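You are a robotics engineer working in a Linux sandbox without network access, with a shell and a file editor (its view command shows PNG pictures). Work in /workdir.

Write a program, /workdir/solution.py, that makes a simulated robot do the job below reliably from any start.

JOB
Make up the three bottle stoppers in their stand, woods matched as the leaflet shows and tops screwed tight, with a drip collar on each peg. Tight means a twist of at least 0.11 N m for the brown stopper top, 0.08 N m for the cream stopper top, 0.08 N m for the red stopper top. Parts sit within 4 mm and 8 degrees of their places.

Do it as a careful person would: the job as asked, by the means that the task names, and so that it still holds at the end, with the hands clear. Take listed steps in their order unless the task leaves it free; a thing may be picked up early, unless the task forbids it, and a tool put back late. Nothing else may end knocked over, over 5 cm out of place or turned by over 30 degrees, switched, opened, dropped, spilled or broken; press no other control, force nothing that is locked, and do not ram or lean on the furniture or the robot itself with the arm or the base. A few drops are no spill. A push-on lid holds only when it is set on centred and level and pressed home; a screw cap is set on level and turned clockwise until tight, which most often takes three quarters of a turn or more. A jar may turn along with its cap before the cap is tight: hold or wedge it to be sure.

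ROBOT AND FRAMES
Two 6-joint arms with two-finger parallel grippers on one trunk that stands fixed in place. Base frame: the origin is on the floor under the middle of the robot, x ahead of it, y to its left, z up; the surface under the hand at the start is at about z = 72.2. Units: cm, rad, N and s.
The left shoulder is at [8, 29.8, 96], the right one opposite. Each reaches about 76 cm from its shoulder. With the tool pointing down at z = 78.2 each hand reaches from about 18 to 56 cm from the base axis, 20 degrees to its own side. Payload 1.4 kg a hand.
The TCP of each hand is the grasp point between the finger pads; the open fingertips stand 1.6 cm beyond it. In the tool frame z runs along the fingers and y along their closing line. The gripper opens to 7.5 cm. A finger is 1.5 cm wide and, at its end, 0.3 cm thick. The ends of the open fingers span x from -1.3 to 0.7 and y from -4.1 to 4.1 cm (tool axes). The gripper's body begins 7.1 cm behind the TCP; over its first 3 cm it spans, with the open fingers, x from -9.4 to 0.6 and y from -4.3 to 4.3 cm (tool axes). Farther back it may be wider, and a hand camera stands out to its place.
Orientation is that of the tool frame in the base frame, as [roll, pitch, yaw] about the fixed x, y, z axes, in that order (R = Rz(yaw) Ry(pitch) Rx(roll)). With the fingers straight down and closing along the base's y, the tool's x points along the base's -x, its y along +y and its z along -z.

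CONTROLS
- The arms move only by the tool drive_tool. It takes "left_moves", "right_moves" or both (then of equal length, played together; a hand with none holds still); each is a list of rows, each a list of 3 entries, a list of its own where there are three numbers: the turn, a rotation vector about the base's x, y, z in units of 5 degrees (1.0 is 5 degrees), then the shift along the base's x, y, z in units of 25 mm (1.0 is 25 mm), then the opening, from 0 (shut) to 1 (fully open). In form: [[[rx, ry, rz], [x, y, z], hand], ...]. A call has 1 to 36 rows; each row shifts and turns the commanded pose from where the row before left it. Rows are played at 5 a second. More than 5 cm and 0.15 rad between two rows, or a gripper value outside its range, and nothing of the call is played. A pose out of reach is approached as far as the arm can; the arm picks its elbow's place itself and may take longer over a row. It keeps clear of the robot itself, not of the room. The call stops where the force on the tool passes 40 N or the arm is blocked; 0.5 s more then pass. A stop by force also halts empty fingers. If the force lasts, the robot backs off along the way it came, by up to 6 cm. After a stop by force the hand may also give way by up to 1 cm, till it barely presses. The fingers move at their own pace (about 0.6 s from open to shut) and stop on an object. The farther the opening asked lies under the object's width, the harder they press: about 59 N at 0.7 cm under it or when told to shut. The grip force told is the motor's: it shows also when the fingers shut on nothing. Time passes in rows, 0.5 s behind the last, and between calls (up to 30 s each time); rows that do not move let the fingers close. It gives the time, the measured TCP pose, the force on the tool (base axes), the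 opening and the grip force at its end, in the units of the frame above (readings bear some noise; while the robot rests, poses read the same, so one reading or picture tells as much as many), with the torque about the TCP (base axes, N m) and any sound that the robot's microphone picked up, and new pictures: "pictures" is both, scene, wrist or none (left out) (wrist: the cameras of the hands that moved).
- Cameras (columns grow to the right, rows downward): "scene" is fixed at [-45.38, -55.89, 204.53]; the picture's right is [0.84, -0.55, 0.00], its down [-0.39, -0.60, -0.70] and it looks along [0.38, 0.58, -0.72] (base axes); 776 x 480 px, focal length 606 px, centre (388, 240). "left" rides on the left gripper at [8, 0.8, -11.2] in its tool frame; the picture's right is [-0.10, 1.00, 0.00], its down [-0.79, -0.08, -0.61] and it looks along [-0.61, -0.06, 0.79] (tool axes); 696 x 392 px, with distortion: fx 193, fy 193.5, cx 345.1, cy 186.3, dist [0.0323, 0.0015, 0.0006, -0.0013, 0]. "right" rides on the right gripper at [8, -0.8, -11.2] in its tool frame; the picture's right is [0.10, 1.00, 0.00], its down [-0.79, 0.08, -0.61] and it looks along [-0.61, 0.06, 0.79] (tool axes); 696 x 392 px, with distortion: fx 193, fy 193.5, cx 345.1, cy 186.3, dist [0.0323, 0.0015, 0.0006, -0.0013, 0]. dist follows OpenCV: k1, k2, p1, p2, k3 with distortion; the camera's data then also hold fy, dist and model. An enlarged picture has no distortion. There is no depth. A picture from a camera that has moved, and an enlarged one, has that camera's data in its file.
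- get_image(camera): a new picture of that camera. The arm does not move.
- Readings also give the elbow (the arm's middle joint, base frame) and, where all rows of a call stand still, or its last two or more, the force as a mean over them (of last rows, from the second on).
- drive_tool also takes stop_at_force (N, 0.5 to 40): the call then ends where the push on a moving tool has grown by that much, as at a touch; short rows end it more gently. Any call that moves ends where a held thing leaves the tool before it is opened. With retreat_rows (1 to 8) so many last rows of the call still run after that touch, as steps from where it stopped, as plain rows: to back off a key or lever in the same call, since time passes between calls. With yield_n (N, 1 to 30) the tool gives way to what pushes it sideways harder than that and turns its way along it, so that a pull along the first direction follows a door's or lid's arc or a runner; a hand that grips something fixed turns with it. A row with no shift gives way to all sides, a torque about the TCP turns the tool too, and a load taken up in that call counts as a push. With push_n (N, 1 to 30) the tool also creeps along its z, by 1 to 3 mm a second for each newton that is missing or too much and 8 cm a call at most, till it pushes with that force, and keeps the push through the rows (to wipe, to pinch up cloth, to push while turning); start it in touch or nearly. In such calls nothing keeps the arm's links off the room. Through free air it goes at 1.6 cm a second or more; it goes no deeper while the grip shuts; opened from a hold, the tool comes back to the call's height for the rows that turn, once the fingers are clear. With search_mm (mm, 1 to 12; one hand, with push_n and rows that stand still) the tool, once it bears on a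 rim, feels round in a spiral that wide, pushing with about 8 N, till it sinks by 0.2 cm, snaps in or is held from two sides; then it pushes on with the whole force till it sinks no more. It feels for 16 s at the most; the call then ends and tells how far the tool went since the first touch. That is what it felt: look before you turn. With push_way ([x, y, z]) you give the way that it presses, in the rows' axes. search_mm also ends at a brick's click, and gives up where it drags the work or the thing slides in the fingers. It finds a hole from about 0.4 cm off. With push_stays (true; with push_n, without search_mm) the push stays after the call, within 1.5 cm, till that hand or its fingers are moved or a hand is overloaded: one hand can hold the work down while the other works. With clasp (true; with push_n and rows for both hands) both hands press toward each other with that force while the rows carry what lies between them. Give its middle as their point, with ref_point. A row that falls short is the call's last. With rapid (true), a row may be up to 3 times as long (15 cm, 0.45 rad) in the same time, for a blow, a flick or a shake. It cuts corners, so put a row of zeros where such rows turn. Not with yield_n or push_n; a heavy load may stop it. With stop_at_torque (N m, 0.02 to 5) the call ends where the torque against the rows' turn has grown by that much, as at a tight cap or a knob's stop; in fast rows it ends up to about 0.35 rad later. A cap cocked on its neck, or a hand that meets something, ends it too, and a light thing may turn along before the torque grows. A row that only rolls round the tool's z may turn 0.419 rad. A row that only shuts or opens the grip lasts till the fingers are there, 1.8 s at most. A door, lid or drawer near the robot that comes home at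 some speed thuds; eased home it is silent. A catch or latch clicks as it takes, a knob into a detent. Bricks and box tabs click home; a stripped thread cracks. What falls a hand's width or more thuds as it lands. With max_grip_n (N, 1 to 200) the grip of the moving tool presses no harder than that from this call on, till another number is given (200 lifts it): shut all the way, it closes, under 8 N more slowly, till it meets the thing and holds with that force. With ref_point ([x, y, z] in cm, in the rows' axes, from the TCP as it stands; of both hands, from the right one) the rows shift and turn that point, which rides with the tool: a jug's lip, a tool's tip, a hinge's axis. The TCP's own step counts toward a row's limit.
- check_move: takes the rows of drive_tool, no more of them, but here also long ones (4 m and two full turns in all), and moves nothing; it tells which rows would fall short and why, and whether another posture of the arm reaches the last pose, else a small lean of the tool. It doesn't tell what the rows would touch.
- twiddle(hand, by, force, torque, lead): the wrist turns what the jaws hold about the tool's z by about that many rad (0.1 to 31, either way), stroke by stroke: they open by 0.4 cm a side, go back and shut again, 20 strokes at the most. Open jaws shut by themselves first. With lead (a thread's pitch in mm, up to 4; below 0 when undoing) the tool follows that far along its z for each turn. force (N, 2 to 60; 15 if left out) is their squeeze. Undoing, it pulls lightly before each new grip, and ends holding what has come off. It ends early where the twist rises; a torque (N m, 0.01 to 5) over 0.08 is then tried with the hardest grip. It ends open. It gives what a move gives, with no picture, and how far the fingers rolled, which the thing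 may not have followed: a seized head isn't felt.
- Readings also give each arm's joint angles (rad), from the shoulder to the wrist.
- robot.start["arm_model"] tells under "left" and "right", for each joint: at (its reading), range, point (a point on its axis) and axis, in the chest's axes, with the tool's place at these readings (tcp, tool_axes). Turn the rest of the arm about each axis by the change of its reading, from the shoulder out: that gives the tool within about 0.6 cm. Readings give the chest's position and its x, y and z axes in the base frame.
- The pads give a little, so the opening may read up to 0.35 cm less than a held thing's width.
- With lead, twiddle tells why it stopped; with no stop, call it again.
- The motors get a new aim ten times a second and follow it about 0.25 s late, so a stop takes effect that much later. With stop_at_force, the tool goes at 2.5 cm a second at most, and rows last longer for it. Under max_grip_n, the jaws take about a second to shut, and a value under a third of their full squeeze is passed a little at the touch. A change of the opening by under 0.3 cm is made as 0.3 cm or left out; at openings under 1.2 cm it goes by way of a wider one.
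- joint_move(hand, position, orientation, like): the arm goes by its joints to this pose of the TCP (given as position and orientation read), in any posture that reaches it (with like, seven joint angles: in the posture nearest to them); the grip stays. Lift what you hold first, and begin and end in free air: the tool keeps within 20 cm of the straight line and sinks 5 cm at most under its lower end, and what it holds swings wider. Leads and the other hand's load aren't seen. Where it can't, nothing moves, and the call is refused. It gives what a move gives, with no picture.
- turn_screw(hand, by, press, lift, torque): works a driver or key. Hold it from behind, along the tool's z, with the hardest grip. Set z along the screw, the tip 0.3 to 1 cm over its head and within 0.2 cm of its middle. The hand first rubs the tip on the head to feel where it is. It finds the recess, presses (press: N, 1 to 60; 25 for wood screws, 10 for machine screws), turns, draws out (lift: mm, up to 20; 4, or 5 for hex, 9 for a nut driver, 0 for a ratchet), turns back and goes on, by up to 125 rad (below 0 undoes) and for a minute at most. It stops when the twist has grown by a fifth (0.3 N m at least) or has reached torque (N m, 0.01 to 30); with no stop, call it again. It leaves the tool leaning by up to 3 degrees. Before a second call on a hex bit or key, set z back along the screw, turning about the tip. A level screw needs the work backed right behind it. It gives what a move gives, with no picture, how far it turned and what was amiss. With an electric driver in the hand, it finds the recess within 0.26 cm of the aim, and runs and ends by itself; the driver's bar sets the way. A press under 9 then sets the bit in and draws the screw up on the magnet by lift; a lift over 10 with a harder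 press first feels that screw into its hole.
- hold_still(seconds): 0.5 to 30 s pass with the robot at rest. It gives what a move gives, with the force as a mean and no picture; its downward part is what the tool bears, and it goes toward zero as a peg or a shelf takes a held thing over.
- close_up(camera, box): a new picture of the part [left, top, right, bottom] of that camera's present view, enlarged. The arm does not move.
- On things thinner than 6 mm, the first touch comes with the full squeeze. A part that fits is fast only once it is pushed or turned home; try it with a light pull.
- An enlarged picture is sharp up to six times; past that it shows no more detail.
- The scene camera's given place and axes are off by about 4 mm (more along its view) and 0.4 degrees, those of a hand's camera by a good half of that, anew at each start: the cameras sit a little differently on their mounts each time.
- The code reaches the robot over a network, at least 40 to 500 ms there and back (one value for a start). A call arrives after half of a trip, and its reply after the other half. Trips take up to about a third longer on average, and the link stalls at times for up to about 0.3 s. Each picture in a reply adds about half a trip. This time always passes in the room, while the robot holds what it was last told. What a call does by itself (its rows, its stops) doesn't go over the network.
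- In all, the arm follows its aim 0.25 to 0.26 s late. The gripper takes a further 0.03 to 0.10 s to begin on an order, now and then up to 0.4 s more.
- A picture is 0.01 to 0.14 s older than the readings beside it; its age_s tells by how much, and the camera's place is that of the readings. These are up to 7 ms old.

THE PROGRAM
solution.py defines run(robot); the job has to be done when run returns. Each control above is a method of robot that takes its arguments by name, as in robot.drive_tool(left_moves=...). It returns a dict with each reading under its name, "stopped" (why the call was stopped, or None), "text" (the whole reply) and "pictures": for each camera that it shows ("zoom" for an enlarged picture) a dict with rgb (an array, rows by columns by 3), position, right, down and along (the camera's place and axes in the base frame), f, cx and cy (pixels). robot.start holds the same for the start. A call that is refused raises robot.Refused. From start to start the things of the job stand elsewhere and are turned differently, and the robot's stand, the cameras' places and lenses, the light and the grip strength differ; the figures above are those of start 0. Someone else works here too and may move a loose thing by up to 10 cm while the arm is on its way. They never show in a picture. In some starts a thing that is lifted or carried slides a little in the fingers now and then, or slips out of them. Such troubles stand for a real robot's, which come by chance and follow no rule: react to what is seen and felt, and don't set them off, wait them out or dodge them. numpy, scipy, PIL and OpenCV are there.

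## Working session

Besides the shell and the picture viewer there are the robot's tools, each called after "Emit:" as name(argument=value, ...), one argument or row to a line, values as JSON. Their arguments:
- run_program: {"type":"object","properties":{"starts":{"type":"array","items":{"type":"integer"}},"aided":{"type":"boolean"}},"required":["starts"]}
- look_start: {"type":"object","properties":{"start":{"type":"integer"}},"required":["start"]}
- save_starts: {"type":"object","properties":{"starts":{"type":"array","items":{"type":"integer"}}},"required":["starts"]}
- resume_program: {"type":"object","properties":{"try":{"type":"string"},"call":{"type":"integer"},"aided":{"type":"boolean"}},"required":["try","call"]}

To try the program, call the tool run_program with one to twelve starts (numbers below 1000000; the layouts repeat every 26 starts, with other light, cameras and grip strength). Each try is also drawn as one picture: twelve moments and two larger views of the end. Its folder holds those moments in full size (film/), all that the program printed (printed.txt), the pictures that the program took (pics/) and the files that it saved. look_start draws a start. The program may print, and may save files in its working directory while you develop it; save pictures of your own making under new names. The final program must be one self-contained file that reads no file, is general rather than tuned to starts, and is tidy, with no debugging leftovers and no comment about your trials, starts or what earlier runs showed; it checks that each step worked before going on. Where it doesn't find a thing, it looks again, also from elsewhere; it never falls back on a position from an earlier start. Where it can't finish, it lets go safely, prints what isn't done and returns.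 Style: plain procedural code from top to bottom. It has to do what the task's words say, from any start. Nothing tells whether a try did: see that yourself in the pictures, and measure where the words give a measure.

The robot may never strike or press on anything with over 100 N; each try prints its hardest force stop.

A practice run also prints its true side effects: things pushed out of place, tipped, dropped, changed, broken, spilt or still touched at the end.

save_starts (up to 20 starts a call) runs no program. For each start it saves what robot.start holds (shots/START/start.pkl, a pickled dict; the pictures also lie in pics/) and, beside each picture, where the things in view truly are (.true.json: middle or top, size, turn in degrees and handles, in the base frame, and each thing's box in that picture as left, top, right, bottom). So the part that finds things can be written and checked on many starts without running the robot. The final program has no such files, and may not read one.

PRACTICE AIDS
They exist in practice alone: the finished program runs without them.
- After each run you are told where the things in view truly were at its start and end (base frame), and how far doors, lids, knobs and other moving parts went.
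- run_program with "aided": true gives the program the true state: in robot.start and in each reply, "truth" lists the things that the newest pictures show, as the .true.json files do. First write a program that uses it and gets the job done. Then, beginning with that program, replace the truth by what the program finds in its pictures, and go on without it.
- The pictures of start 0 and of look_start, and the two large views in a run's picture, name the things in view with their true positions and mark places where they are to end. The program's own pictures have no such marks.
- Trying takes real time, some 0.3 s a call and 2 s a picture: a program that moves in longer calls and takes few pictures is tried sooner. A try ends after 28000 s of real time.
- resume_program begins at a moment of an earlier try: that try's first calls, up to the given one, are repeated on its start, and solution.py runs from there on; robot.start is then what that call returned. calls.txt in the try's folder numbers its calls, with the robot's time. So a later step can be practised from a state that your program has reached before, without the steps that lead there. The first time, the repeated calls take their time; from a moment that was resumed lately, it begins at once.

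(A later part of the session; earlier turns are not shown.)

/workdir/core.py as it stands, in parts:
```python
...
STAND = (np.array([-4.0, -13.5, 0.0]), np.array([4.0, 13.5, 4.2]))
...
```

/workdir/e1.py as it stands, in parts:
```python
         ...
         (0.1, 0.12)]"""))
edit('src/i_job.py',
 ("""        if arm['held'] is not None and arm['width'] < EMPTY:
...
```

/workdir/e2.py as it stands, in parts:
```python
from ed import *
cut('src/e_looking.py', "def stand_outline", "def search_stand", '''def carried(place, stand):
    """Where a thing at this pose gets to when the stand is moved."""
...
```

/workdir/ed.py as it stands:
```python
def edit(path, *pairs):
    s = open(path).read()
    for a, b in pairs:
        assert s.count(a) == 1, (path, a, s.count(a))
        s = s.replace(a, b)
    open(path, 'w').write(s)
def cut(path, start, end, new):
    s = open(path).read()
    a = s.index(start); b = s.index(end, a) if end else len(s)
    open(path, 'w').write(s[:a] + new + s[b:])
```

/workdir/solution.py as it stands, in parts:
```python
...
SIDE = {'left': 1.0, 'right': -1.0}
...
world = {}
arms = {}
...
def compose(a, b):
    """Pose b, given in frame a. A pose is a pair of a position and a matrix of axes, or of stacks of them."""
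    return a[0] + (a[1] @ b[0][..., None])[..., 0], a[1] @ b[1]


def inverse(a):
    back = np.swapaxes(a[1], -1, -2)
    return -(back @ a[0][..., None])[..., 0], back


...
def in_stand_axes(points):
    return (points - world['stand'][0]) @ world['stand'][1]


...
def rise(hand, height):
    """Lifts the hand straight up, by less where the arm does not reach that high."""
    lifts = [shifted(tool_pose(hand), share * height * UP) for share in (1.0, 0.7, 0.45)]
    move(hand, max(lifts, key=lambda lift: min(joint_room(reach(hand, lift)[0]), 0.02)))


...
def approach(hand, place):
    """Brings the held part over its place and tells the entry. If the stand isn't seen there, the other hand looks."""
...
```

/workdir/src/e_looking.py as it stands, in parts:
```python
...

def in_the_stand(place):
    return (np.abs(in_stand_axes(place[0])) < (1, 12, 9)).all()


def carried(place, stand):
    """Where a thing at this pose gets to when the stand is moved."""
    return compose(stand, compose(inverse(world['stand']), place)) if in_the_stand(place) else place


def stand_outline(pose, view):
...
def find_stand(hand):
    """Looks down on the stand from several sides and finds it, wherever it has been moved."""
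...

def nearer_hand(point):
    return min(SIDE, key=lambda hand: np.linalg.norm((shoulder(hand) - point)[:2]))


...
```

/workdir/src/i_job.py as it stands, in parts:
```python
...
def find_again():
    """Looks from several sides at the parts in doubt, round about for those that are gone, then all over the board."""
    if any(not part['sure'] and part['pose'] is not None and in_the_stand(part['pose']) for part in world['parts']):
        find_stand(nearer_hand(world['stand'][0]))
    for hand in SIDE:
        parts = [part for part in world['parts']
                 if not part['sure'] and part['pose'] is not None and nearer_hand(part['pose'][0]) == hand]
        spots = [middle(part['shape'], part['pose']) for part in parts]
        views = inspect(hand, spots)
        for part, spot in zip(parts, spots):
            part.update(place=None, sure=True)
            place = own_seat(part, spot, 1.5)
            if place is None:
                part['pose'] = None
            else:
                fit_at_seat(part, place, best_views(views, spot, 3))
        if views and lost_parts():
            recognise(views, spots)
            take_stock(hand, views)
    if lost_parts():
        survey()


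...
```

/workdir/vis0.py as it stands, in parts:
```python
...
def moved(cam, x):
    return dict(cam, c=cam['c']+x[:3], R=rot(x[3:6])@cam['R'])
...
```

```bash
cd /workdir && cut -c1-170 runs/052_start147/log.txt | head -32; grep -n "STAND\|follow" runs/052_start147/log.txt | cut -c1-150 | tail -8
```

```text
[720 0s] resume differs left [-10.46 -17.31  -4.62   0.16   0.8   -0.36]
[720 0s] resume differs right [-0.21 -0.49  0.05 -0.   -0.   -0.  ]
[722 1074s] sight left False 0.28 39 0.74 [-0.04  0.01 -0.01  0.07  0.12 -0.19] 0.75
[723 1074s] hold tight brown stopper 0.55 176 slid [-0.16  0.   -0.21] [ 0.01  0.67 -0.27] err [ 0.1   0.25 -0.04] tilt 109.3/108 ray [-0.5  -0.72 -0.49]
[724 1074s] hold tight brown stopper 0.55 176 slid [ 0. -0.  0.] [-0.01 -0.02  0.02] err [ 0.1   0.24 -0.05] tilt 109.3/108 ray [-0.5  -0.72 -0.49]
[727 1081s]   follow None 0.19 124 [ 0.19 -0.07  0.08 -0.02 -0.02  0.01]
[727 1081s]   follow ((2, 2, 0.15), 1.5) 0.11 142 [ 1.   -0.76  0.02  0.   -0.03  5.73]
[727 1081s] sight left False 0.28 107 0.46 [ 0.03  0.07  0.01  0.09 -0.01  0.07] 0.56
[728 1081s] hold tight brown stopper 0.61 178 slid [ 0.16 -0.   -0.03] [-0.39  1.36 -0.11] err [-0.06 -0.04 -0.01] tilt 3.4/2 ray [ 0.74 -0.12 -0.66]
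[728 1081s]   stand 0.18 123 [ 0.16 -0.03  0.1  -0.02 -0.03 -0.02]
[729 1081s]   entry 0.21 70 [0.02 0.02 0.03] nominal [ 0.18 -0.01  0.13]
[729 1081s] STAND GONE? ['true [-0.5 -0.1] -66.0']
[734 1095s]   follow None 0.06 185 [-0.01 -0.05  0.03  0.05  0.    0.2 ]
[734 1095s]   follow ((2, 2, 0.15), 1.5) 0.25 130 [-2.03  1.    0.04  0.1   0.02 -0.28]
[734 1095s] sight right False 0.27 116 0.42 [ 0.02  0.01 -0.05  0.03 -0.08  0.02] 0.32
[737 1100s] sight right False 0.28 192 0.57 [-0.03  0.07  0.01 -0.07  0.01  0.24] 1.14
[740 1104s] sight right False 0.28 211 0.54 [ 0.05  0.02 -0.03 -0.01  0.1  -0.2 ] 0.92
[740 1104s]   rss 151 cpu 6
[740 1104s]   follow None 0.1 538 [-0.03 -0.09  0.13 -0.01  0.   -0.07]
[740 1104s]   follow ((11, 11, 0.6), 2.5) 0.7 448 [-6.59 -0.07 -0.01 -0.05 -0.02 24.41]
[740 1104s] STAND [-0.59 -0.07 -0.  ] 24.53 ['true [-0.5 -0.1] -66.0']
[744 1117s]   follow None 0.52 65 [ 0.06 -0.03 -0.13  0.04  0.07  0.49]
[744 1117s]   follow ((2, 2, 0.15), 1.5) 0.63 95 [ 0.06 -0.   -0.15  0.01  0.07  0.29]
[744 1117s] sight left True 0.29 211 0.69 [ 0.09  0.08  0.03  0.08 -0.03 -0.25] 1.72
[745 1117s] hold tight brown stopper 0.61 178 slid [-0.02  0.04  0.01] [-0.15 -0.1   0.21] err [-0.05  0.08 -0.1 ] tilt 2.1/2 ray [ 0.74  0.21 -0.64]
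[745 1117s]   stand 0.61 80 [ 0.14  0.01 -0.14  0.01  0.05  0.2 ]
[746 1117s]   entry 0.52 73 [-0.    0.02  0.04] nominal [ 0.13  0.02 -0.1 ]
[749 1122s]   follow None 0.53 73 [ 0.07 -0.06 -0.13 -0.01  0.08  0.04]
[749 1122s]   follow ((2, 2, 0.15), 1.5) 0.62 104 [ 0.06 -0.05 -0.13 -0.02  0.06  0.  ]
[749 1122s] sight left True 0.28 206 0.69 [ 0.07  0.1   0.06  0.02  0.03 -0.14] 1.39
[750 1122s] hold tight brown stopper 0.59 178 slid [ 0.02  0.   -0.03] [-0.1  -0.02  0.12] err [-0.03  0.07 -0.03] tilt 0.1/1 ray [ 0.76  0.2  -0.62]
[750 1122s]   stand 0.59 80 [ 0.11 -0.04 -0.12 -0.01  0.06  0.  ]
19:[740 1104s]   follow None 0.1 538 [-0.03 -0.09  0.13 -0.01  0.   -0.07]
20:[740 1104s]   follow ((11, 11, 0.6), 2.5) 0.7 448 [-6.59 -0.07 -0.01 -0.05 -0.02 24.41]
21:[740 1104s] STAND [-0.59 -0.07 -0.  ] 24.53 ['true [-0.5 -0.1] -66.0']
22:[744 1117s]   follow None 0.52 65 [ 0.06 -0.03 -0.13  0.04  0.07  0.49]
23:[744 1117s]   follow ((2, 2, 0.15), 1.5) 0.63 95 [ 0.06 -0.   -0.15  0.01  0.07  0.29]
28:[749 1122s]   follow None 0.53 73 [ 0.07 -0.06 -0.13 -0.01  0.08  0.04]
29:[749 1122s]   follow ((2, 2, 0.15), 1.5) 0.62 104 [ 0.06 -0.05 -0.13 -0.02  0.06  0.  ]
103:[836 1232s]   follow None 0.79 423 [ 0.04 -0.05 -0.08  0.01 -0.02 -0.14]
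```

```bash
cd /workdir && export OMP_NUM_THREADS=1 && python - <<'EOF'
from ed import *
edit('src/i_job.py',
('''    """Looks from several sides at the parts in doubt, round about for those that are gone, then all over the board."""
    if any(not part['sure'] and part['pose'] is not None and in_the_stand(part['pose']) for part in world['parts']):
        find_stand(nearer_hand(world['stand'][0]))
''', '''    """Looks at the stand and the parts in doubt, round about for those that are gone, then all over the board."""
    ready = [hand for hand in SIDE if 'sample view' in arms[hand]]
    if ready:
        find_stand(nearer_hand(world['stand'][0], ready))
'''))
edit('src/e_looking.py', ('''def in_the_stand(place):
    return (np.abs(in_stand_axes(place[0])) < (1, 12, 9)).all()


def carried(place, stand):
    """Where a thing at this pose gets to when the stand is moved."""
    return compose(stand, compose(inverse(world['stand']), place)) if in_the_stand(place) else place
''', '''def carried(place, stand):
    """Where a thing at this pose gets to when the stand is moved."""
    on_it = (np.abs(in_stand_axes(place[0])) < (1, 12, 9)).all()
    return compose(stand, compose(inverse(world['stand']), place)) if on_it else place
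'''), ('''def nearer_hand(point):
    return min(SIDE, key=''', '''def nearer_hand(point, hands=tuple(SIDE)):
    return min(hands, key='''))
EOF
python build.py --final; awk 'length>120' solution.py; python build.py
```

```text
unused ['CONE_BANDS', '_', 'distance_table', 'hole_edges', 'outline_table']
```

Emit:
run_program(
  starts=[154,155,173,175,178,179,164,166],
  aided=false,
)

```text
start 154: the program ran to its end; ended at 1248 s after 786 calls; force stops 0; side effects: none; picture: runs/053_start154/film.png
truly, at the start (base frame, cm): steel stopper cone middle [43.5, 37.9, 77.3], turned 75.0 degrees; cream spacer ring middle [50.8, 27.6, 74.2], turned 18.0 degrees; steel stopper cone middle [40.7, 25.5, 77.3], turned -47.0 degrees; red spacer ring middle [29.1, 34.6, 74.2], turned -93.0 degrees; steel stopper cone middle [61.6, 28.1, 73.4], turned 98.0 degrees; brown spacer ring middle [34.4, 34.8, 74.2], turned -149.0 degrees; wide drip collar middle [59.2, -24.7, 74.2], turned 107.0 degrees; wide drip collar middle [30.7, -31.7, 74.4], turned 105.0 degrees; brown stopper top middle [35.6, -49.5, 73.9], turned 106.0 degrees; cream stopper top middle [51.8, -34.5, 75.1], turned -147.0 degrees; red stopper top middle [38.9, -32.2, 75.2], turned 87.0 degrees; stopper parts board middle [42.5, -1.0, 74.8], turned -90.0 degrees; walnut stopper stand middle [48.5, -1.0, 76.7], turned -90.0 degrees
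truly, at the end (base frame, cm): steel stopper cone middle [48.5, -6.8, 77.7], turned -97.0 degrees; cream spacer ring middle [48.5, 4.9, 79.8], turned -112.0 degrees; steel stopper cone middle [48.5, -1.0, 77.7], turned -168.0 degrees; red spacer ring middle [48.5, -1.0, 79.8], turned 87.0 degrees; steel stopper cone middle [48.5, 4.9, 77.7], turned -145.0 degrees; brown spacer ring middle [48.5, -6.7, 79.8], turned -74.0 degrees; wide drip collar middle [48.5, 9.9, 78.6], turned 88.0 degrees; wide drip collar middle [48.5, -11.9, 78.6], turned -56.0 degrees; brown stopper top middle [48.5, 4.9, 82.8], turned 97.0 degrees; cream stopper top middle [48.5, -1.0, 83.0], turned -143.0 degrees; red stopper top middle [48.5, -6.8, 82.4], turned 155.0 degrees
All three stoppers are made up and tight, and both collars are on their pegs.

start 155: the program ran to its end; ended at 1330 s after 873 calls; force stops 0; side effects: none; picture: runs/053_start155/film.png
truly, at the start (base frame, cm): steel stopper cone middle [53.0, 30.3, 77.3], turned 102.0 degrees; cream spacer ring middle [69.3, 20.6, 73.8], turned -73.0 degrees; steel stopper cone middle [40.0, 36.5, 77.3], turned 11.0 degrees; red spacer ring middle [51.7, 35.2, 74.2], turned -154.0 degrees; steel stopper cone middle [63.5, 24.4, 77.3], turned 140.0 degrees; brown spacer ring middle [43.5, 27.5, 74.2], turned -10.0 degrees; wide drip collar middle [58.5, -32.8, 74.4], turned -69.0 degrees; wide drip collar middle [47.0, -40.9, 74.4], turned 80.0 degrees; brown stopper top middle [47.3, -26.0, 75.1], turned -123.0 degrees; cream stopper top middle [72.0, -12.5, 73.8], turned 14.0 degrees; red stopper top middle [39.4, -11.4, 75.2], turned -170.0 degrees
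truly, at the end (base frame, cm): steel stopper cone middle [58.5, -6.8, 77.7], turned -9.0 degrees; cream spacer ring middle [58.5, 4.9, 79.8], turned -164.0 degrees; steel stopper cone middle [58.5, -1.1, 77.7], turned -57.0 degrees; red spacer ring middle [58.6, -1.1, 79.8], turned 37.0 degrees; steel stopper cone middle [58.5, 4.8, 77.7], turned -148.0 degrees; brown spacer ring middle [58.5, -6.7, 79.8], turned 172.0 degrees; wide drip collar middle [58.6, -11.9, 78.6], turned -21.0 degrees; wide drip collar middle [58.5, 9.9, 78.6], turned 38.0 degrees; brown stopper top middle [58.5, 4.8, 82.8], turned -178.0 degrees; cream stopper top middle [58.5, -1.1, 83.0], turned -93.0 degrees; red stopper top middle [58.5, -6.8, 82.4], turned 107.0 degrees; plywood offcut middle [-9.8, 65.0, 74.9], turned 3.0 degrees
All three stoppers are made up and tight, and both collars are on their pegs.

start 173: the program ran to its end; ended at 1205 s after 858 calls; force stops 0; side effects: none; picture: runs/053_start173/film.png
truly, at the start (base frame, cm): steel stopper cone middle [55.1, 31.3, 77.3], turned -92.0 degrees; cream spacer ring middle [64.3, 23.0, 73.8], turned -60.0 degrees; steel stopper cone middle [35.6, 42.7, 77.3], turned -170.0 degrees; red spacer ring middle [42.8, 30.0, 74.2], turned 81.0 degrees; steel stopper cone middle [67.5, 32.2, 73.4], turned -86.0 degrees; brown spacer ring middle [54.5, 40.8, 74.2], turned -49.0 degrees; wide drip collar middle [30.6, -15.2, 74.1], turned 18.0 degrees; wide drip collar middle [55.1, -33.6, 74.4], turned 70.0 degrees; brown stopper top middle [33.8, -4.1, 75.1], turned -89.0 degrees; cream stopper top middle [54.3, -19.7, 75.1], turned -145.0 degrees; red stopper top middle [39.9, -35.7, 75.2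], turned 41.0 degrees
truly, at the end (base frame, cm): steel stopper cone middle [53.5, 4.0, 77.7], turned 111.0 degrees; cream spacer ring middle [53.4, 9.7, 79.8], turned -62.0 degrees; steel stopper cone middle [53.4, -1.9, 77.7], turned -128.0 degrees; red spacer ring middle [53.4, 4.0, 79.8], turned -151.0 degrees; steel stopper cone middle [53.4, 9.7, 77.7], turned -34.0 degrees; brown spacer ring middle [53.5, -1.9, 79.8], turned 100.0 degrees; wide drip collar middle [53.4, -7.0, 78.6], turned -36.0 degrees; wide drip collar middle [53.4, 14.9, 78.6], turned -161.0 degrees; brown stopper top middle [53.4, 9.7, 82.8], turned -132.0 degrees; cream stopper top middle [53.5, 4.0, 83.0], turned 135.0 degrees; red stopper top middle [53.4, -1.9, 82.4], turned 93.0 degrees
All three stoppers are made up and tight, and both collars are on their pegs.

start 175: the program ran to its end; ended at 1199 s after 830 calls; force stops 0; side effects: none; picture: runs/053_start175/film.png
truly, at the start (base frame, cm): steel stopper cone middle [34.0, 37.0, 77.3], turned 159.0 degrees; cream spacer ring middle [47.4, 35.8, 74.2], turned 1.0 degrees; steel stopper cone middle [35.9, 21.6, 77.3], turned 59.0 degrees; red spacer ring middle [54.7, 36.2, 74.2], turned 89.0 degrees; steel stopper cone middle [56.7, 25.6, 77.3], turned -59.0 degrees; brown spacer ring middle [65.3, 22.9, 73.7], turned -81.0 degrees; wide drip collar middle [40.3, -40.2, 74.4], turned -46.0 degrees; wide drip collar middle [64.4, -23.2, 74.1], turned 155.0 degrees; brown stopper top middle [53.2, -26.5, 75.1], turned 99.0 degrees; cream stopper top middle [60.9, -16.4, 75.1], turned 100.0 degrees; red stopper top middle [44.2, -29.3, 75.2], turned -57.0 degrees; stopper parts board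 middle [47.5, -1.0, 74.8], turned -90.0 degrees; walnut stopper stand middle [53.5, -1.0, 76.7], turned -90.0 degrees
truly, at the end (base frame, cm): steel stopper cone middle [53.4, -6.8, 77.7], turned -2.0 degrees; cream spacer ring middle [53.5, 4.9, 79.8], turned 125.0 degrees; steel stopper cone middle [53.4, 4.8, 77.7], turned 52.0 degrees; red spacer ring middle [53.5, -1.0, 79.8], turned 76.0 degrees; steel stopper cone middle [53.5, -1.0, 77.7], turned -120.0 degrees; brown spacer ring middle [53.5, -6.8, 79.8], turned -5.0 degrees; wide drip collar middle [53.3, 9.8, 78.6], turned -44.0 degrees; wide drip collar middle [53.4, -11.9, 78.6], turned -154.0 degrees; brown stopper top middle [53.4, 4.8, 82.8], turned 178.0 degrees; cream stopper top middle [53.5, -1.0, 83.0], turned 165.0 degrees; red stopper top middle [53.4, -6.8, 82.4], turned 30.0 degrees; plywood offcut middle [-14.8, 65.0, 74.9], turned 3.0 degrees
All three stoppers are made up and tight, and both collars are on their pegs.

start 178: the program ran to its end; ended at 1109 s after 843 calls; force stops 0; side effects: none; picture: runs/053_start178/film.png
truly, at the start (base frame, cm): steel stopper cone middle [32.3, 28.9, 77.3], turned 25.0 degrees; cream spacer ring middle [47.3, 39.0, 74.2], turned 23.0 degrees; steel stopper cone middle [48.1, 29.9, 77.3], turned -177.0 degrees; red spacer ring middle [36.2, 38.3, 74.2], turned -90.0 degrees; steel stopper cone middle [48.1, 23.1, 77.3], turned -95.0 degrees; brown spacer ring middle [39.5, 31.8, 74.2], turned -123.0 degrees; wide drip collar middle [38.7, -32.9, 74.4], turned -148.0 degrees; wide drip collar middle [41.9, 3.3, 74.4], turned -125.0 degrees; brown stopper top middle [45.6, -19.2, 75.1], turned 54.0 degrees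; cream stopper top middle [34.1, -2.8, 75.1], turned -38.0 degrees; red stopper top middle [72.3, -20.8, 73.9], turned -96.0 degrees; stopper parts board middle [47.5, 4.0, 74.8], turned -90.0 degrees; walnut stopper stand middle [53.5, 4.0, 76.7], turned -90.0 degrees
truly, at the end (base frame, cm): steel stopper cone middle [53.3, -1.7, 77.7], turned 25.0 degrees; cream spacer ring middle [53.3, 9.9, 79.8], turned -81.0 degrees; steel stopper cone middle [53.3, 9.9, 77.7], turned -79.0 degrees; red spacer ring middle [53.3, 4.1, 79.8], turned 72.0 degrees; steel stopper cone middle [53.4, 4.1, 77.7], turned -10.0 degrees; brown spacer ring middle [53.4, -1.8, 79.8], turned 117.0 degrees; wide drip collar middle [53.3, 15.0, 78.6], turned 173.0 degrees; wide drip collar middle [53.3, -6.9, 78.6], turned -15.0 degrees; brown stopper top middle [53.3, 9.9, 82.8], turned -82.0 degrees; cream stopper top middle [53.4, 4.1, 83.0], turned -130.0 degrees; red stopper top middle [53.3, -1.7, 82.4], turned 164.0 degrees
All three stoppers are made up and tight, and both collars are on their pegs.

start 179: the program ran to its end; ended at 1495 s after 934 calls; force stops 0; side effects: none; picture: runs/053_start179/film.png
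truly, at the start (base frame, cm): steel stopper cone middle [62.6, 27.8, 77.3], turned 176.0 degrees; cream spacer ring middle [42.7, 42.6, 74.2], turned -67.0 degrees; steel stopper cone middle [32.7, 31.6, 77.3], turned 102.0 degrees; red spacer ring middle [47.6, 32.5, 74.2], turned 75.0 degrees; steel stopper cone middle [55.1, 32.0, 77.3], turned 26.0 degrees; brown spacer ring middle [39.2, 31.7, 74.2], turned -45.0 degrees; wide drip collar middle [32.0, 5.3, 74.4], turned 90.0 degrees; wide drip collar middle [63.2, -25.2, 74.4], turned -160.0 degrees; brown stopper top middle [41.6, 4.8, 75.1], turned 118.0 degrees; cream stopper top middle [51.6, -35.0, 75.1], turned -133.0 degrees; red stopper top middle [43.1, -37.9, 74.2], turned -178.0 degrees; stopper parts board middle [47.5, 4.0, 74.8], turned -90.0 degrees; walnut stopper stand middle [53.5, 4.0, 76.7], turned -90.0 degrees
truly, at the end (base frame, cm): steel stopper cone middle [53.4, -1.8, 77.7], turned 69.0 degrees; cream spacer ring middle [53.5, 9.8, 79.8], turned 13.0 degrees; steel stopper cone middle [53.4, 4.0, 77.7], turned 12.0 degrees; red spacer ring middle [53.5, 4.0, 79.8], turned 2.0 degrees; steel stopper cone middle [53.5, 9.8, 77.7], turned 39.0 degrees; brown spacer ring middle [53.5, -1.8, 79.8], turned 126.0 degrees; wide drip collar middle [53.4, -6.9, 78.6], turned 30.0 degrees; wide drip collar middle [53.5, 14.9, 78.6], turned 79.0 degrees; brown stopper top middle [53.5, 9.8, 82.8], turned -167.0 degrees; cream stopper top middle [53.4, 4.0, 83.0], turned 162.0 degrees; red stopper top middle [53.4, -1.8, 82.4], turned -103.0 degrees
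Trying again: the left arm was stopped: stopped in row 4 (left hand): the held thing left the tool; the commanded pose is now the measured one.
The steel cone slipped out of the fingers.
Trying again: the left arm was stopped: stopped in row 4 (left hand): the held thing left the tool; the commanded pose is now the measured one.
The steel cone slipped out of the fingers.
All three stoppers are made up and tight, and both collars are on their pegs.

start 164: the program ran to its end; ended at 1273 s after 829 calls; force stops 0; side effects: none; picture: runs/053_start164/film.png
truly, at the start (base frame, cm): steel stopper cone middle [34.5, 26.7, 77.3], turned 3.0 degrees; cream spacer ring middle [40.8, 31.3, 74.2], turned -113.0 degrees; steel stopper cone middle [60.9, 16.7, 77.3], turned 139.0 degrees; red spacer ring middle [56.5, 32.2, 74.2], turned 112.0 degrees; steel stopper cone middle [51.3, 32.8, 77.3], turned -104.0 degrees; brown spacer ring middle [33.2, 18.7, 74.2], turned 144.0 degrees; wide drip collar middle [34.1, -20.8, 74.4], turned 75.0 degrees; wide drip collar middle [51.5, -42.6, 74.4], turned 7.0 degrees; brown stopper top middle [40.5, -4.7, 75.1], turned -130.0 degrees; cream stopper top middle [42.2, -20.4, 75.1], turned 99.0 degrees; red stopper top middle [42.1, -40.2, 75.2], turned 39.0 degrees; stopper parts board middle [47.5, -6.0, 74.8], turned -90.0 degrees; walnut stopper stand middle [53.5, -6.0, 76.7], turned -90.0 degrees
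truly, at the end (base frame, cm): steel stopper cone middle [53.5, -6.1, 77.7], turned -126.0 degrees; cream spacer ring middle [53.5, -0.2, 79.8], turned 125.0 degrees; steel stopper cone middle [53.5, -0.3, 77.7], turned -123.0 degrees; red spacer ring middle [53.5, -6.1, 79.8], turned -80.0 degrees; steel stopper cone middle [53.5, -11.8, 77.7], turned -11.0 degrees; brown spacer ring middle [53.5, -11.8, 79.8], turned 43.0 degrees; wide drip collar middle [53.5, -16.9, 78.6], turned 76.0 degrees; wide drip collar middle [53.5, 4.8, 78.6], turned -92.0 degrees; brown stopper top middle [53.5, -0.3, 82.8], turned 157.0 degrees; cream stopper top middle [53.5, -6.1, 83.0], turned -134.0 degrees; red stopper top middle [53.5, -11.8, 82.4], turned 78.0 degrees; plywood offcut middle [-14.8, 60.0, 74.9], turned 3.0 degrees
All three stoppers are made up and tight, and both collars are on their pegs.

start 166: the program ran to its end; ended at 1277 s after 793 calls; force stops 0; side effects: none; picture: runs/053_start166/film.png
truly, at the start (base frame, cm): steel stopper cone middle [28.0, 20.0, 77.3], turned -74.0 degrees; cream spacer ring middle [29.4, 30.0, 74.2], turned 1.0 degrees; steel stopper cone middle [63.5, 18.2, 73.4], turned -93.0 degrees; red spacer ring middle [38.1, 32.4, 74.2], turned 146.0 degrees; steel stopper cone middle [45.4, 30.8, 77.3], turned -51.0 degrees; brown spacer ring middle [42.9, 22.9, 74.2], turned 162.0 degrees; wide drip collar middle [59.2, -23.5, 74.2], turned 34.0 degrees; wide drip collar middle [32.3, -43.6, 74.4], turned 135.0 degrees; brown stopper top middle [28.5, -10.3, 75.1], turned 44.0 degrees; cream stopper top middle [33.2, -26.4, 75.1], turned -22.0 degrees; red stopper top middle [41.6, -24.3,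 75.2], turned -126.0 degrees; stopper parts board middle [42.5, -6.0, 74.8], turned -90.0 degrees; walnut stopper stand middle [48.5, -6.0, 76.7], turned -90.0 degrees
truly, at the end (base frame, cm): steel stopper cone middle [48.5, -6.0, 77.7], turned -141.0 degrees; cream spacer ring middle [48.5, -0.2, 79.8], turned 176.0 degrees; steel stopper cone middle [48.5, -0.2, 77.7], turned -58.0 degrees; red spacer ring middle [48.6, -6.0, 79.8], turned -36.0 degrees; steel stopper cone middle [48.6, -11.8, 77.7], turned -79.0 degrees; brown spacer ring middle [48.6, -11.8, 79.8], turned 53.0 degrees; wide drip collar middle [48.5, 4.9, 78.6], turned 1.0 degrees; wide drip collar middle [48.5, -17.0, 78.6], turned 135.0 degrees; brown stopper top middle [48.5, -0.2, 82.8], turned 170.0 degrees; cream stopper top middle [48.5, -6.0, 83.0], turned 163.0 degrees; red stopper top middle [48.6, -11.8, 82.4], turned -125.0 degrees
All three stoppers are made up and tight, and both collars are on their pegs.
```

```bash
cd /workdir
python brief.py 053 | sed 's/ L p1//g; s/ R p1//g' | cut -c1-420; grep -c "STAND GONE" runs/053_*/log.txt | tr '\n' ' '; grep -h "follow None" runs/053_*/log.txt | awk '$7>180 {printf "%s/%s ", $6,$7}'; echo; grep -n "left the tool" runs/053_start179/log.txt | cut -c1-60; n=$(grep -n "left the tool" runs/053_start179/log.txt | head -1 | cut -d: -f1); sed -n "$((n-16)),$((n+2))p" runs/053_start179/log.txt | grep -v "sight\|rss" | cut -c1-170
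```

```text
== runs/053_start154 785 1240s | 113:r.stecon | 145:m.stecon | 176:l.stecon L(3.57) put | 230:r.brorin | 262:m.redrin L p2 | 302:l.crerin | 333:l.brotop p1 | 452:m.cretop p1 | 570:r.redtop p1 | 683:l.redcol R(2.67) p1 | 714:r.redcol
== runs/053_start155 872 1323s | 117:r.stecon | 149:m.stecon | 182:l.stecon | 214:r.brorin L p3 | 268:m.redrin L(2.63) p1 | 299:l.crerin L(6.34) put | 354:l.brotop p1 | 475:r.redtop p1 | 588:m.cretop R(13.72) put R p1 | 741:l.redcol R(3.36) put | 796:r.redcol
== runs/053_start164 828 1264s | 107:r.stecon | 138:m.stecon | 171:l.stecon | 202:m.redrin | 233:r.brorin | 265:l.crerin L p3 | 318:m.cretop R p1 | 457:r.redtop p1 | 577:l.brotop p1 | 696:l.redcol R(3.27) put | 752:r.redcol
== runs/053_start166 792 1265s | 106:r.stecon | 138:m.stecon | 171:l.stecon L(4.39) put | 226:r.brorin L p3 | 277:m.redrin | 309:l.crerin | 340:l.brotop p1 | 460:m.cretop p1 | 573:r.redtop p1 | 690:l.redcol | 722:r.redcol
== runs/053_start173 857 1200s | 114:r.stecon | 145:m.stecon | 177:l.stecon L(6.16) put | 233:r.brorin | 265:m.redrin L(2.36) p1 | 296:l.crerin | 347:m.cretop R(3.64) put p1 | 488:r.redtop p1 | 606:l.brotop L <614 drive_tool {}  the left forearm leant on something, up to 6 N> p1 p1 | 727:l.redcol R(3.15) put | 784:r.redcol
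== runs/053_start175 829 1191s | 98:r.stecon | 129:m.stecon | 160:l.stecon | 191:m.redrin | 224:l.crerin | 256:r.brorin L(6.9) put | 311:l.brotop p1 | 446:m.cretop R(3.78) put p1 | 587:r.redtop p1 | 700:l.redcol R(3.24) put | 755:r.redcol
== runs/053_start178 842 1103s | 110:r.stecon | 143:m.stecon | 175:l.stecon | 207:r.brorin | 238:m.redrin | 269:l.crerin | 300:l.brotop R(3.2) put p1 | 443:m.cretop L(3.54) p1 p1 | 569:r.redtop R(9.59) put p1 | 714:l.redcol R(3.24) put | 769:r.redcol
== runs/053_start179 933 1489s | 117:r.stecon | 149:m.stecon L [!!158 left arm in row 4 (left hand): held thing left tool; commanded pose is now ] | 181:l.stecon L [!!190 left arm in row 4 (left hand): held thing left tool; commanded pose is now ] | 213:m.stecon | 244:l.stecon L(7.8) put | 299:r.brorin | 330:m.redrin L p2 | 371:l.crerin | 405:m.cretop R(3.2) put p1 | 550:l.brotop p1 | 668:r.redtop R(3.54) put p1 | 80
runs/053_start154/log.txt:0 runs/053_start155/log.txt:0 runs/053_start164/log.txt:1 runs/053_start166/log.txt:0 runs/053_start173/log.txt:1 runs/053_start175/log.txt:0 runs/053_start178/log.txt:0 runs/053_start179/log.txt:0 389/[ 88/[ 134/[-0. 131/[-0.02 371/[ 87/[ 510/[ 79/[-0.11 78/[ 88/[ 388/[ 396/[ 83/[-0.11 516/[ 107/[-0.08 129/[-0.22 120/[-0.12 111/[-0.05 86/[ 105/[-0.01 366/[ 68/[ 88/[ 372/[ 82/[-0.11 384/[-0.08 608/[ 618/[ 92/[ 391/[-0.03 
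93:[158 259s]   call drive_tool {} STOPPED stopped in row 4 
94:[158 259s] TROUBLE the left arm was stopped: stopped in r
119:[190 309s]   call drive_tool {} STOPPED stopped in row 4
120:[190 309s] TROUBLE the left arm was stopped: stopped in 
[144 236s]   home [ 0.11 -0.1  -3.36] 0.44
[149 240s] SEATED? steel cone right [np.float64(0.46), np.float64(0.45), np.float64(0.18), np.float64(0.18), np.float64(0.17)] 76 [0.09 0.03 0.07] 0.38 
[149 240s]    option steel cone left left 0.19
[149 240s]    option steel cone left left 0.19
[149 240s]    option steel cone middle left 0.27
[149 240s]    option steel cone middle left 0.27
[149 240s] STEP 0 middle steel cone
[149 240s] PLAN steel cone left 0.27 h-2 l25 opening 3.98 stations 0
[153 250s] confirm steel cone [np.float64(0.52)] 132 moved [ 0.06  0.15 -0.09] 
[155 254s]   steer 0.9 [ 0.03  0.02 -1.94] -> [ 0.02 -0.03  0.12]
[156 255s]   steer 0.1 [ 0.02 -0.03 -0.68] -> [-0.07 -0.05  0.03]
[157 256s] gripped 2.37 of 2.48 waist [ 0.02 -0.06  1.05]
[158 259s]   force left [ 0.1  0.  -0.8] q [-0.04  0.68  1.49  0.51  1.55 -0.05] w 0.07
[158 259s]   call drive_tool {} STOPPED stopped in row 4 (left hand): the held thing left the tool; the commanded pose is now the measured one
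[158 259s] TROUBLE the left arm was stopped: stopped in row 4 (left hand): the held thing left the tool; the commanded pose is now the measured one
```

```bash
cd /workdir && grep -H "leant" runs/0[345]*/log.txt | cut -c1-150; grep -n "^\[6\(0[6-9]\|1[0-9]\|2[0-9]\) " runs/053_start173/log.txt | grep -v "sight\|rss\|option" | cut -c1-170 | head -24; sed -n 27,50p src/f_planning.py; sed -n 7,22p src/d_motion.py; ls runs/053_start173/pics | grep png | awk -F_ '$1>640 && $1<680' | tr '\n' ' '
```

```text
runs/053_start173/log.txt:[614 857s]   call drive_tool {}  the left forearm leant on something, up to 6 N
392:[606 840s] SEATED? tight red stopper right [np.float64(0.56), np.float64(0.57), np.float64(0.23), np.float64(0.25), np.float64(0.18)] 136 [ 0.1  -0.01 -0.08] 0.3 
394:[606 840s] STEP 2 left brown top
395:[606 840s] PLAN brown top left 0.34 h33 l-35 opening 5.08 stations 0
397:[611 853s] confirm brown top [np.float64(0.69), np.float64(0.28)] 56 moved [-0.08 -0.02 -0.04] 
398:[613 856s]   steer 0.9 [ 0.02 -0.   -1.9 ] -> [-0.64  0.51 -1.15]
399:[614 857s]   call drive_tool {}  the left forearm leant on something, up to 6 N
400:[614 857s]   steer 0.1 [-0.64  0.51 -1.95] -> [0.03 0.04 0.74]
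401:[615 859s] gripped 3.3 of 3.58 waist [ 0.14 -0.18  0.4 ]
403:[619 862s] hold brown top 0.65 58 slid [0.13 0.03 0.04] [-8.92  5.27  6.54]  ray [-0.17 -0.11 -0.98]
404:[619 862s] seating 0.4 detour 20.38
405:[622 867s]   follow None 0.54 105 [-0.01 -0.04 -0.09  0.05  0.09  0.07]
406:[622 867s]   follow ((2, 2, 0.15), 1.5) 0.39 127 [ 0.18 -0.03 -0.1   0.03  0.13  0.93]
408:[623 867s] hold brown top 0.62 56 slid [ 0.02  0.04 -0.01] [-0.23  0.14  0.17]  ray [ 0.9  -0.14 -0.41]
409:[623 867s]   stand 0.54 106 [-0.01 -0.04 -0.09  0.04  0.08  0.05]
410:[624 867s]   entry 0.66 19 [ 0.01  0.02 -0.  ] nominal [ 0.01 -0.03 -0.09]
412:[628 871s] hold brown top 0.65 56 slid [0.01 0.   0.03] [-0.04 -0.08  0.05]  ray [ 0.9  -0.14 -0.41]
413:[628 871s]   stand 0.59 112 [-0.07 -0.01 -0.11  0.09  0.01  0.15]
414:[629 871s]   entry 0.56 20 [0.03 0.05 0.02] nominal [-0.05  0.03 -0.07]
def waist(shape, pose):
    return pose[0] + WAISTS[shape] * pose[1][..., 2]


def lacking(have, least, ample):
    """The cost of having little room: none where it is ample, 1 at the least that will do, endless below that."""
    return np.where(have < least, np.inf, (np.maximum(ample - have, 0) / (ample - least)) ** 2)


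def pose_costs(hand, poses, openings, but):
    """The cost of coming down to each tool pose, and how far short of it the fingers have to stop."""
    room = np.minimum(*[joint_room(reach(hand, shifted(poses, height * UP))[0]) for height in (0, 6)])
    costs, short = 3 * lacking(room, 0.04, 0.3), np.zeros(len(room))
    rows = np.nonzero(np.isfinite(costs) & (poses[1][:, 2, 2] < -0.25))[0]
    costs[np.setdiff1d(np.arange(len(room)), rows)] = np.inf
    if len(rows):
        balls = hand_balls(hand, np.broadcast_to(openings, room.shape)[rows])
        below, beside = gaps((poses[0][rows], poses[1][rows]), balls, but)
        above = gaps((poses[0][rows] + 2.5 * UP, poses[1][rows]), balls, but)[1]
        short[rows] = np.maximum(0.2 - below, 0)
        costs[rows] += 2 * lacking(0.55 - short[rows], 0, 0.5) + 3 * lacking(np.minimum(beside, above), 0.2, 1.3)
    by_the_tips = np.maximum(-short * poses[1][:, 2, 2] - 0.1, 0)
    return costs + 35 * by_the_tips ** 2, short

FINGER = [(1.45, 0.15, (0.55, 0.1, -0.4)), (0.8, 0.22, (0.5, -0.3, -1.05)), (0.0, 0.28, (0.45, -0.6, -1.7)),
          (-1.0, 0.38, (0.35, -0.7, -1.7, -2.6)), (-2.0, 0.6, (0.1, -1.2, -2.4, -3.4)),
          (-3.3, 0.85, (-0.1, -1.8, -3.5, -5.2)), (-5.1, 1.2, (-0.5, -2.8, -5.0, -6.8, -8.4))]
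PALM = ([(x, y, -7.8, 1.3) for x in (0, -2.7, -5.4, -8.1) for y in (-4.8, -2.4, 0, 2.4, 4.8)]
        + [(-4.4, 0, -11.5, 3.0), (-4.4, 0, -16.6, 4.0), (-4.4, 0, -22.0, 4.5), (2, 0, -12, 1.5), (5.5, 0, -12.5, 1.5)])


def hand_balls(hand, opening):
    """Rows of centre and radius, in tool axes, of balls that fill a hand at an opening (or at many)."""
    fingers = [(x, side * r, z, r) for z, r, xs in FINGER for x in xs for side in (-1, 1)]
    balls = np.array(fingers + PALM + [(9, 0.8 * SIDE[hand], -12.5, 1.9)])
    balls[:, 3] += 0.025 * np.linalg.norm(balls[:, :3] - PAD, axis=1)
    apart = np.zeros_like(balls)
    apart[:len(fingers), 1] = np.sign(balls[:len(fingers), 1]) / 2
    return balls + np.multiply.outer(opening, apart)

641_zoom.png 644_right.png 645_zoom.png 646_zoom.png 654_right.png 655_zoom.png 659_left.png 660_zoom.png 667_left.png 668_zoom.png 671_left.png 672_zoom.png 673_zoom.png 677_left.png 678_zoom.png 679_zoom.png 
```

```bash
cd /workdir && cp -r src src_bak53 && cat > solution.py <<'EOF'
import cv2
def run(robot):
    s = robot.start
    print({k: s[k] for k in s if k.startswith('left') or k.startswith('right_e') or k.startswith('right_p')})
    r = robot.get_image(camera='scene')
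    cv2.imwrite('scene.png', r['pictures']['scene']['rgb'][..., ::-1])
    r = robot.get_image(camera='right')
    cv2.imwrite('right.png', r['pictures']['right']['rgb'][..., ::-1])
EOF
sed -n 610,616p runs/053_start173/calls.txt
```

```text
610 852.9 s get_image
611 853.2 s close_up
612 854.7 s drive_tool
613 855.7 s drive_tool
614 856.8 s drive_tool
615 858.8 s drive_tool
616 860.4 s drive_tool
```

Emit:
resume_program(
  try="053_start173",
  call=613,
)

```text
start 173: the program ran to its end; ended at 856 s after 2 calls; force stops 0; side effects: sp top2 is still touched; picture: runs/054_start173/film.png
truly, at the start (base frame, cm): steel stopper cone middle [55.1, 31.3, 77.3], turned -92.0 degrees; cream spacer ring middle [64.3, 23.0, 73.8], turned -60.0 degrees; steel stopper cone middle [35.6, 42.7, 77.3], turned -170.0 degrees; red spacer ring middle [42.8, 30.0, 74.2], turned 81.0 degrees; steel stopper cone middle [67.5, 32.2, 73.4], turned -86.0 degrees; brown spacer ring middle [54.5, 40.8, 74.2], turned -49.0 degrees; wide drip collar middle [30.6, -15.2, 74.1], turned 18.0 degrees; wide drip collar middle [55.1, -33.6, 74.4], turned 70.0 degrees; brown stopper top middle [33.8, -4.1, 75.1], turned -89.0 degrees; cream stopper top middle [54.3, -19.7, 75.1], turned -145.0 degrees; red stopper top middle [39.9, -35.7, 75.2], turned 41.0 degrees
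truly, at the end (base frame, cm): steel stopper cone middle [53.5, -1.9, 77.8], turned -128.0 degrees; red spacer ring middle [53.4, 3.9, 79.8], turned -151.0 degrees; steel stopper cone middle [53.4, 9.7, 77.7], turned -135.0 degrees; brown spacer ring middle [53.7, -2.0, 79.9], turned 99.0 degrees; wide drip collar middle [30.6, -15.2, 74.1], turned 18.0 degrees; wide drip collar middle [55.1, -33.6, 74.4], turned 70.0 degrees; brown stopper top middle [33.8, -4.0, 75.1], turned -93.0 degrees; cream stopper top middle [53.5, 3.9, 83.0], turned 135.0 degrees; red stopper top middle [53.8, -2.1, 82.5], turned 93.0 degrees; stopper parts board middle [47.5, 4.0, 74.8], turned -90.0 degrees; walnut stopper stand middle [53.4, 3.9, 76.7], turned -90.0 degrees
{'left_position': [34.78, -4.38, 77.99], 'left_orientation': [-3.065, -0.586, -2.667], 'left_ft_force': [-3.0, 1.1, 2.2], 'left_ft_torque': [0.02, -0.04, -0.03], 'left_width': 5.08, 'left_gripper_force': 0.1, 'left_joint angles': [0.604, 1.182, 0.0, 1.012, 1.175, 1.019, 1.038], 'left_elbow': [27.69, 14.99, 105.99], 'right_position': [22.11, -48.13, 96.83], 'right_elbow': [8.28, -32.41, 122.4], "left joints allow a turn about the tool's z of": [3.142, -0.873]}
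```

```bash
cd /workdir && ls src && diff -r src src_bak53 && echo same && export OMP_NUM_THREADS=1 && python build.py --final && wc solution.py && awk 'length>120' solution.py | head; grep -n "dev_" solution.py | head
```

```text
a_base.py
b_vision.py
c_parts.py
c_search.py
d_motion.py
e_looking.py
f_planning.py
g_handling.py
h_screwing.py
i_job.py
same
unused ['CONE_BANDS', '_', 'distance_table', 'hole_edges', 'outline_table']
  2373  14394 112471 solution.py
```

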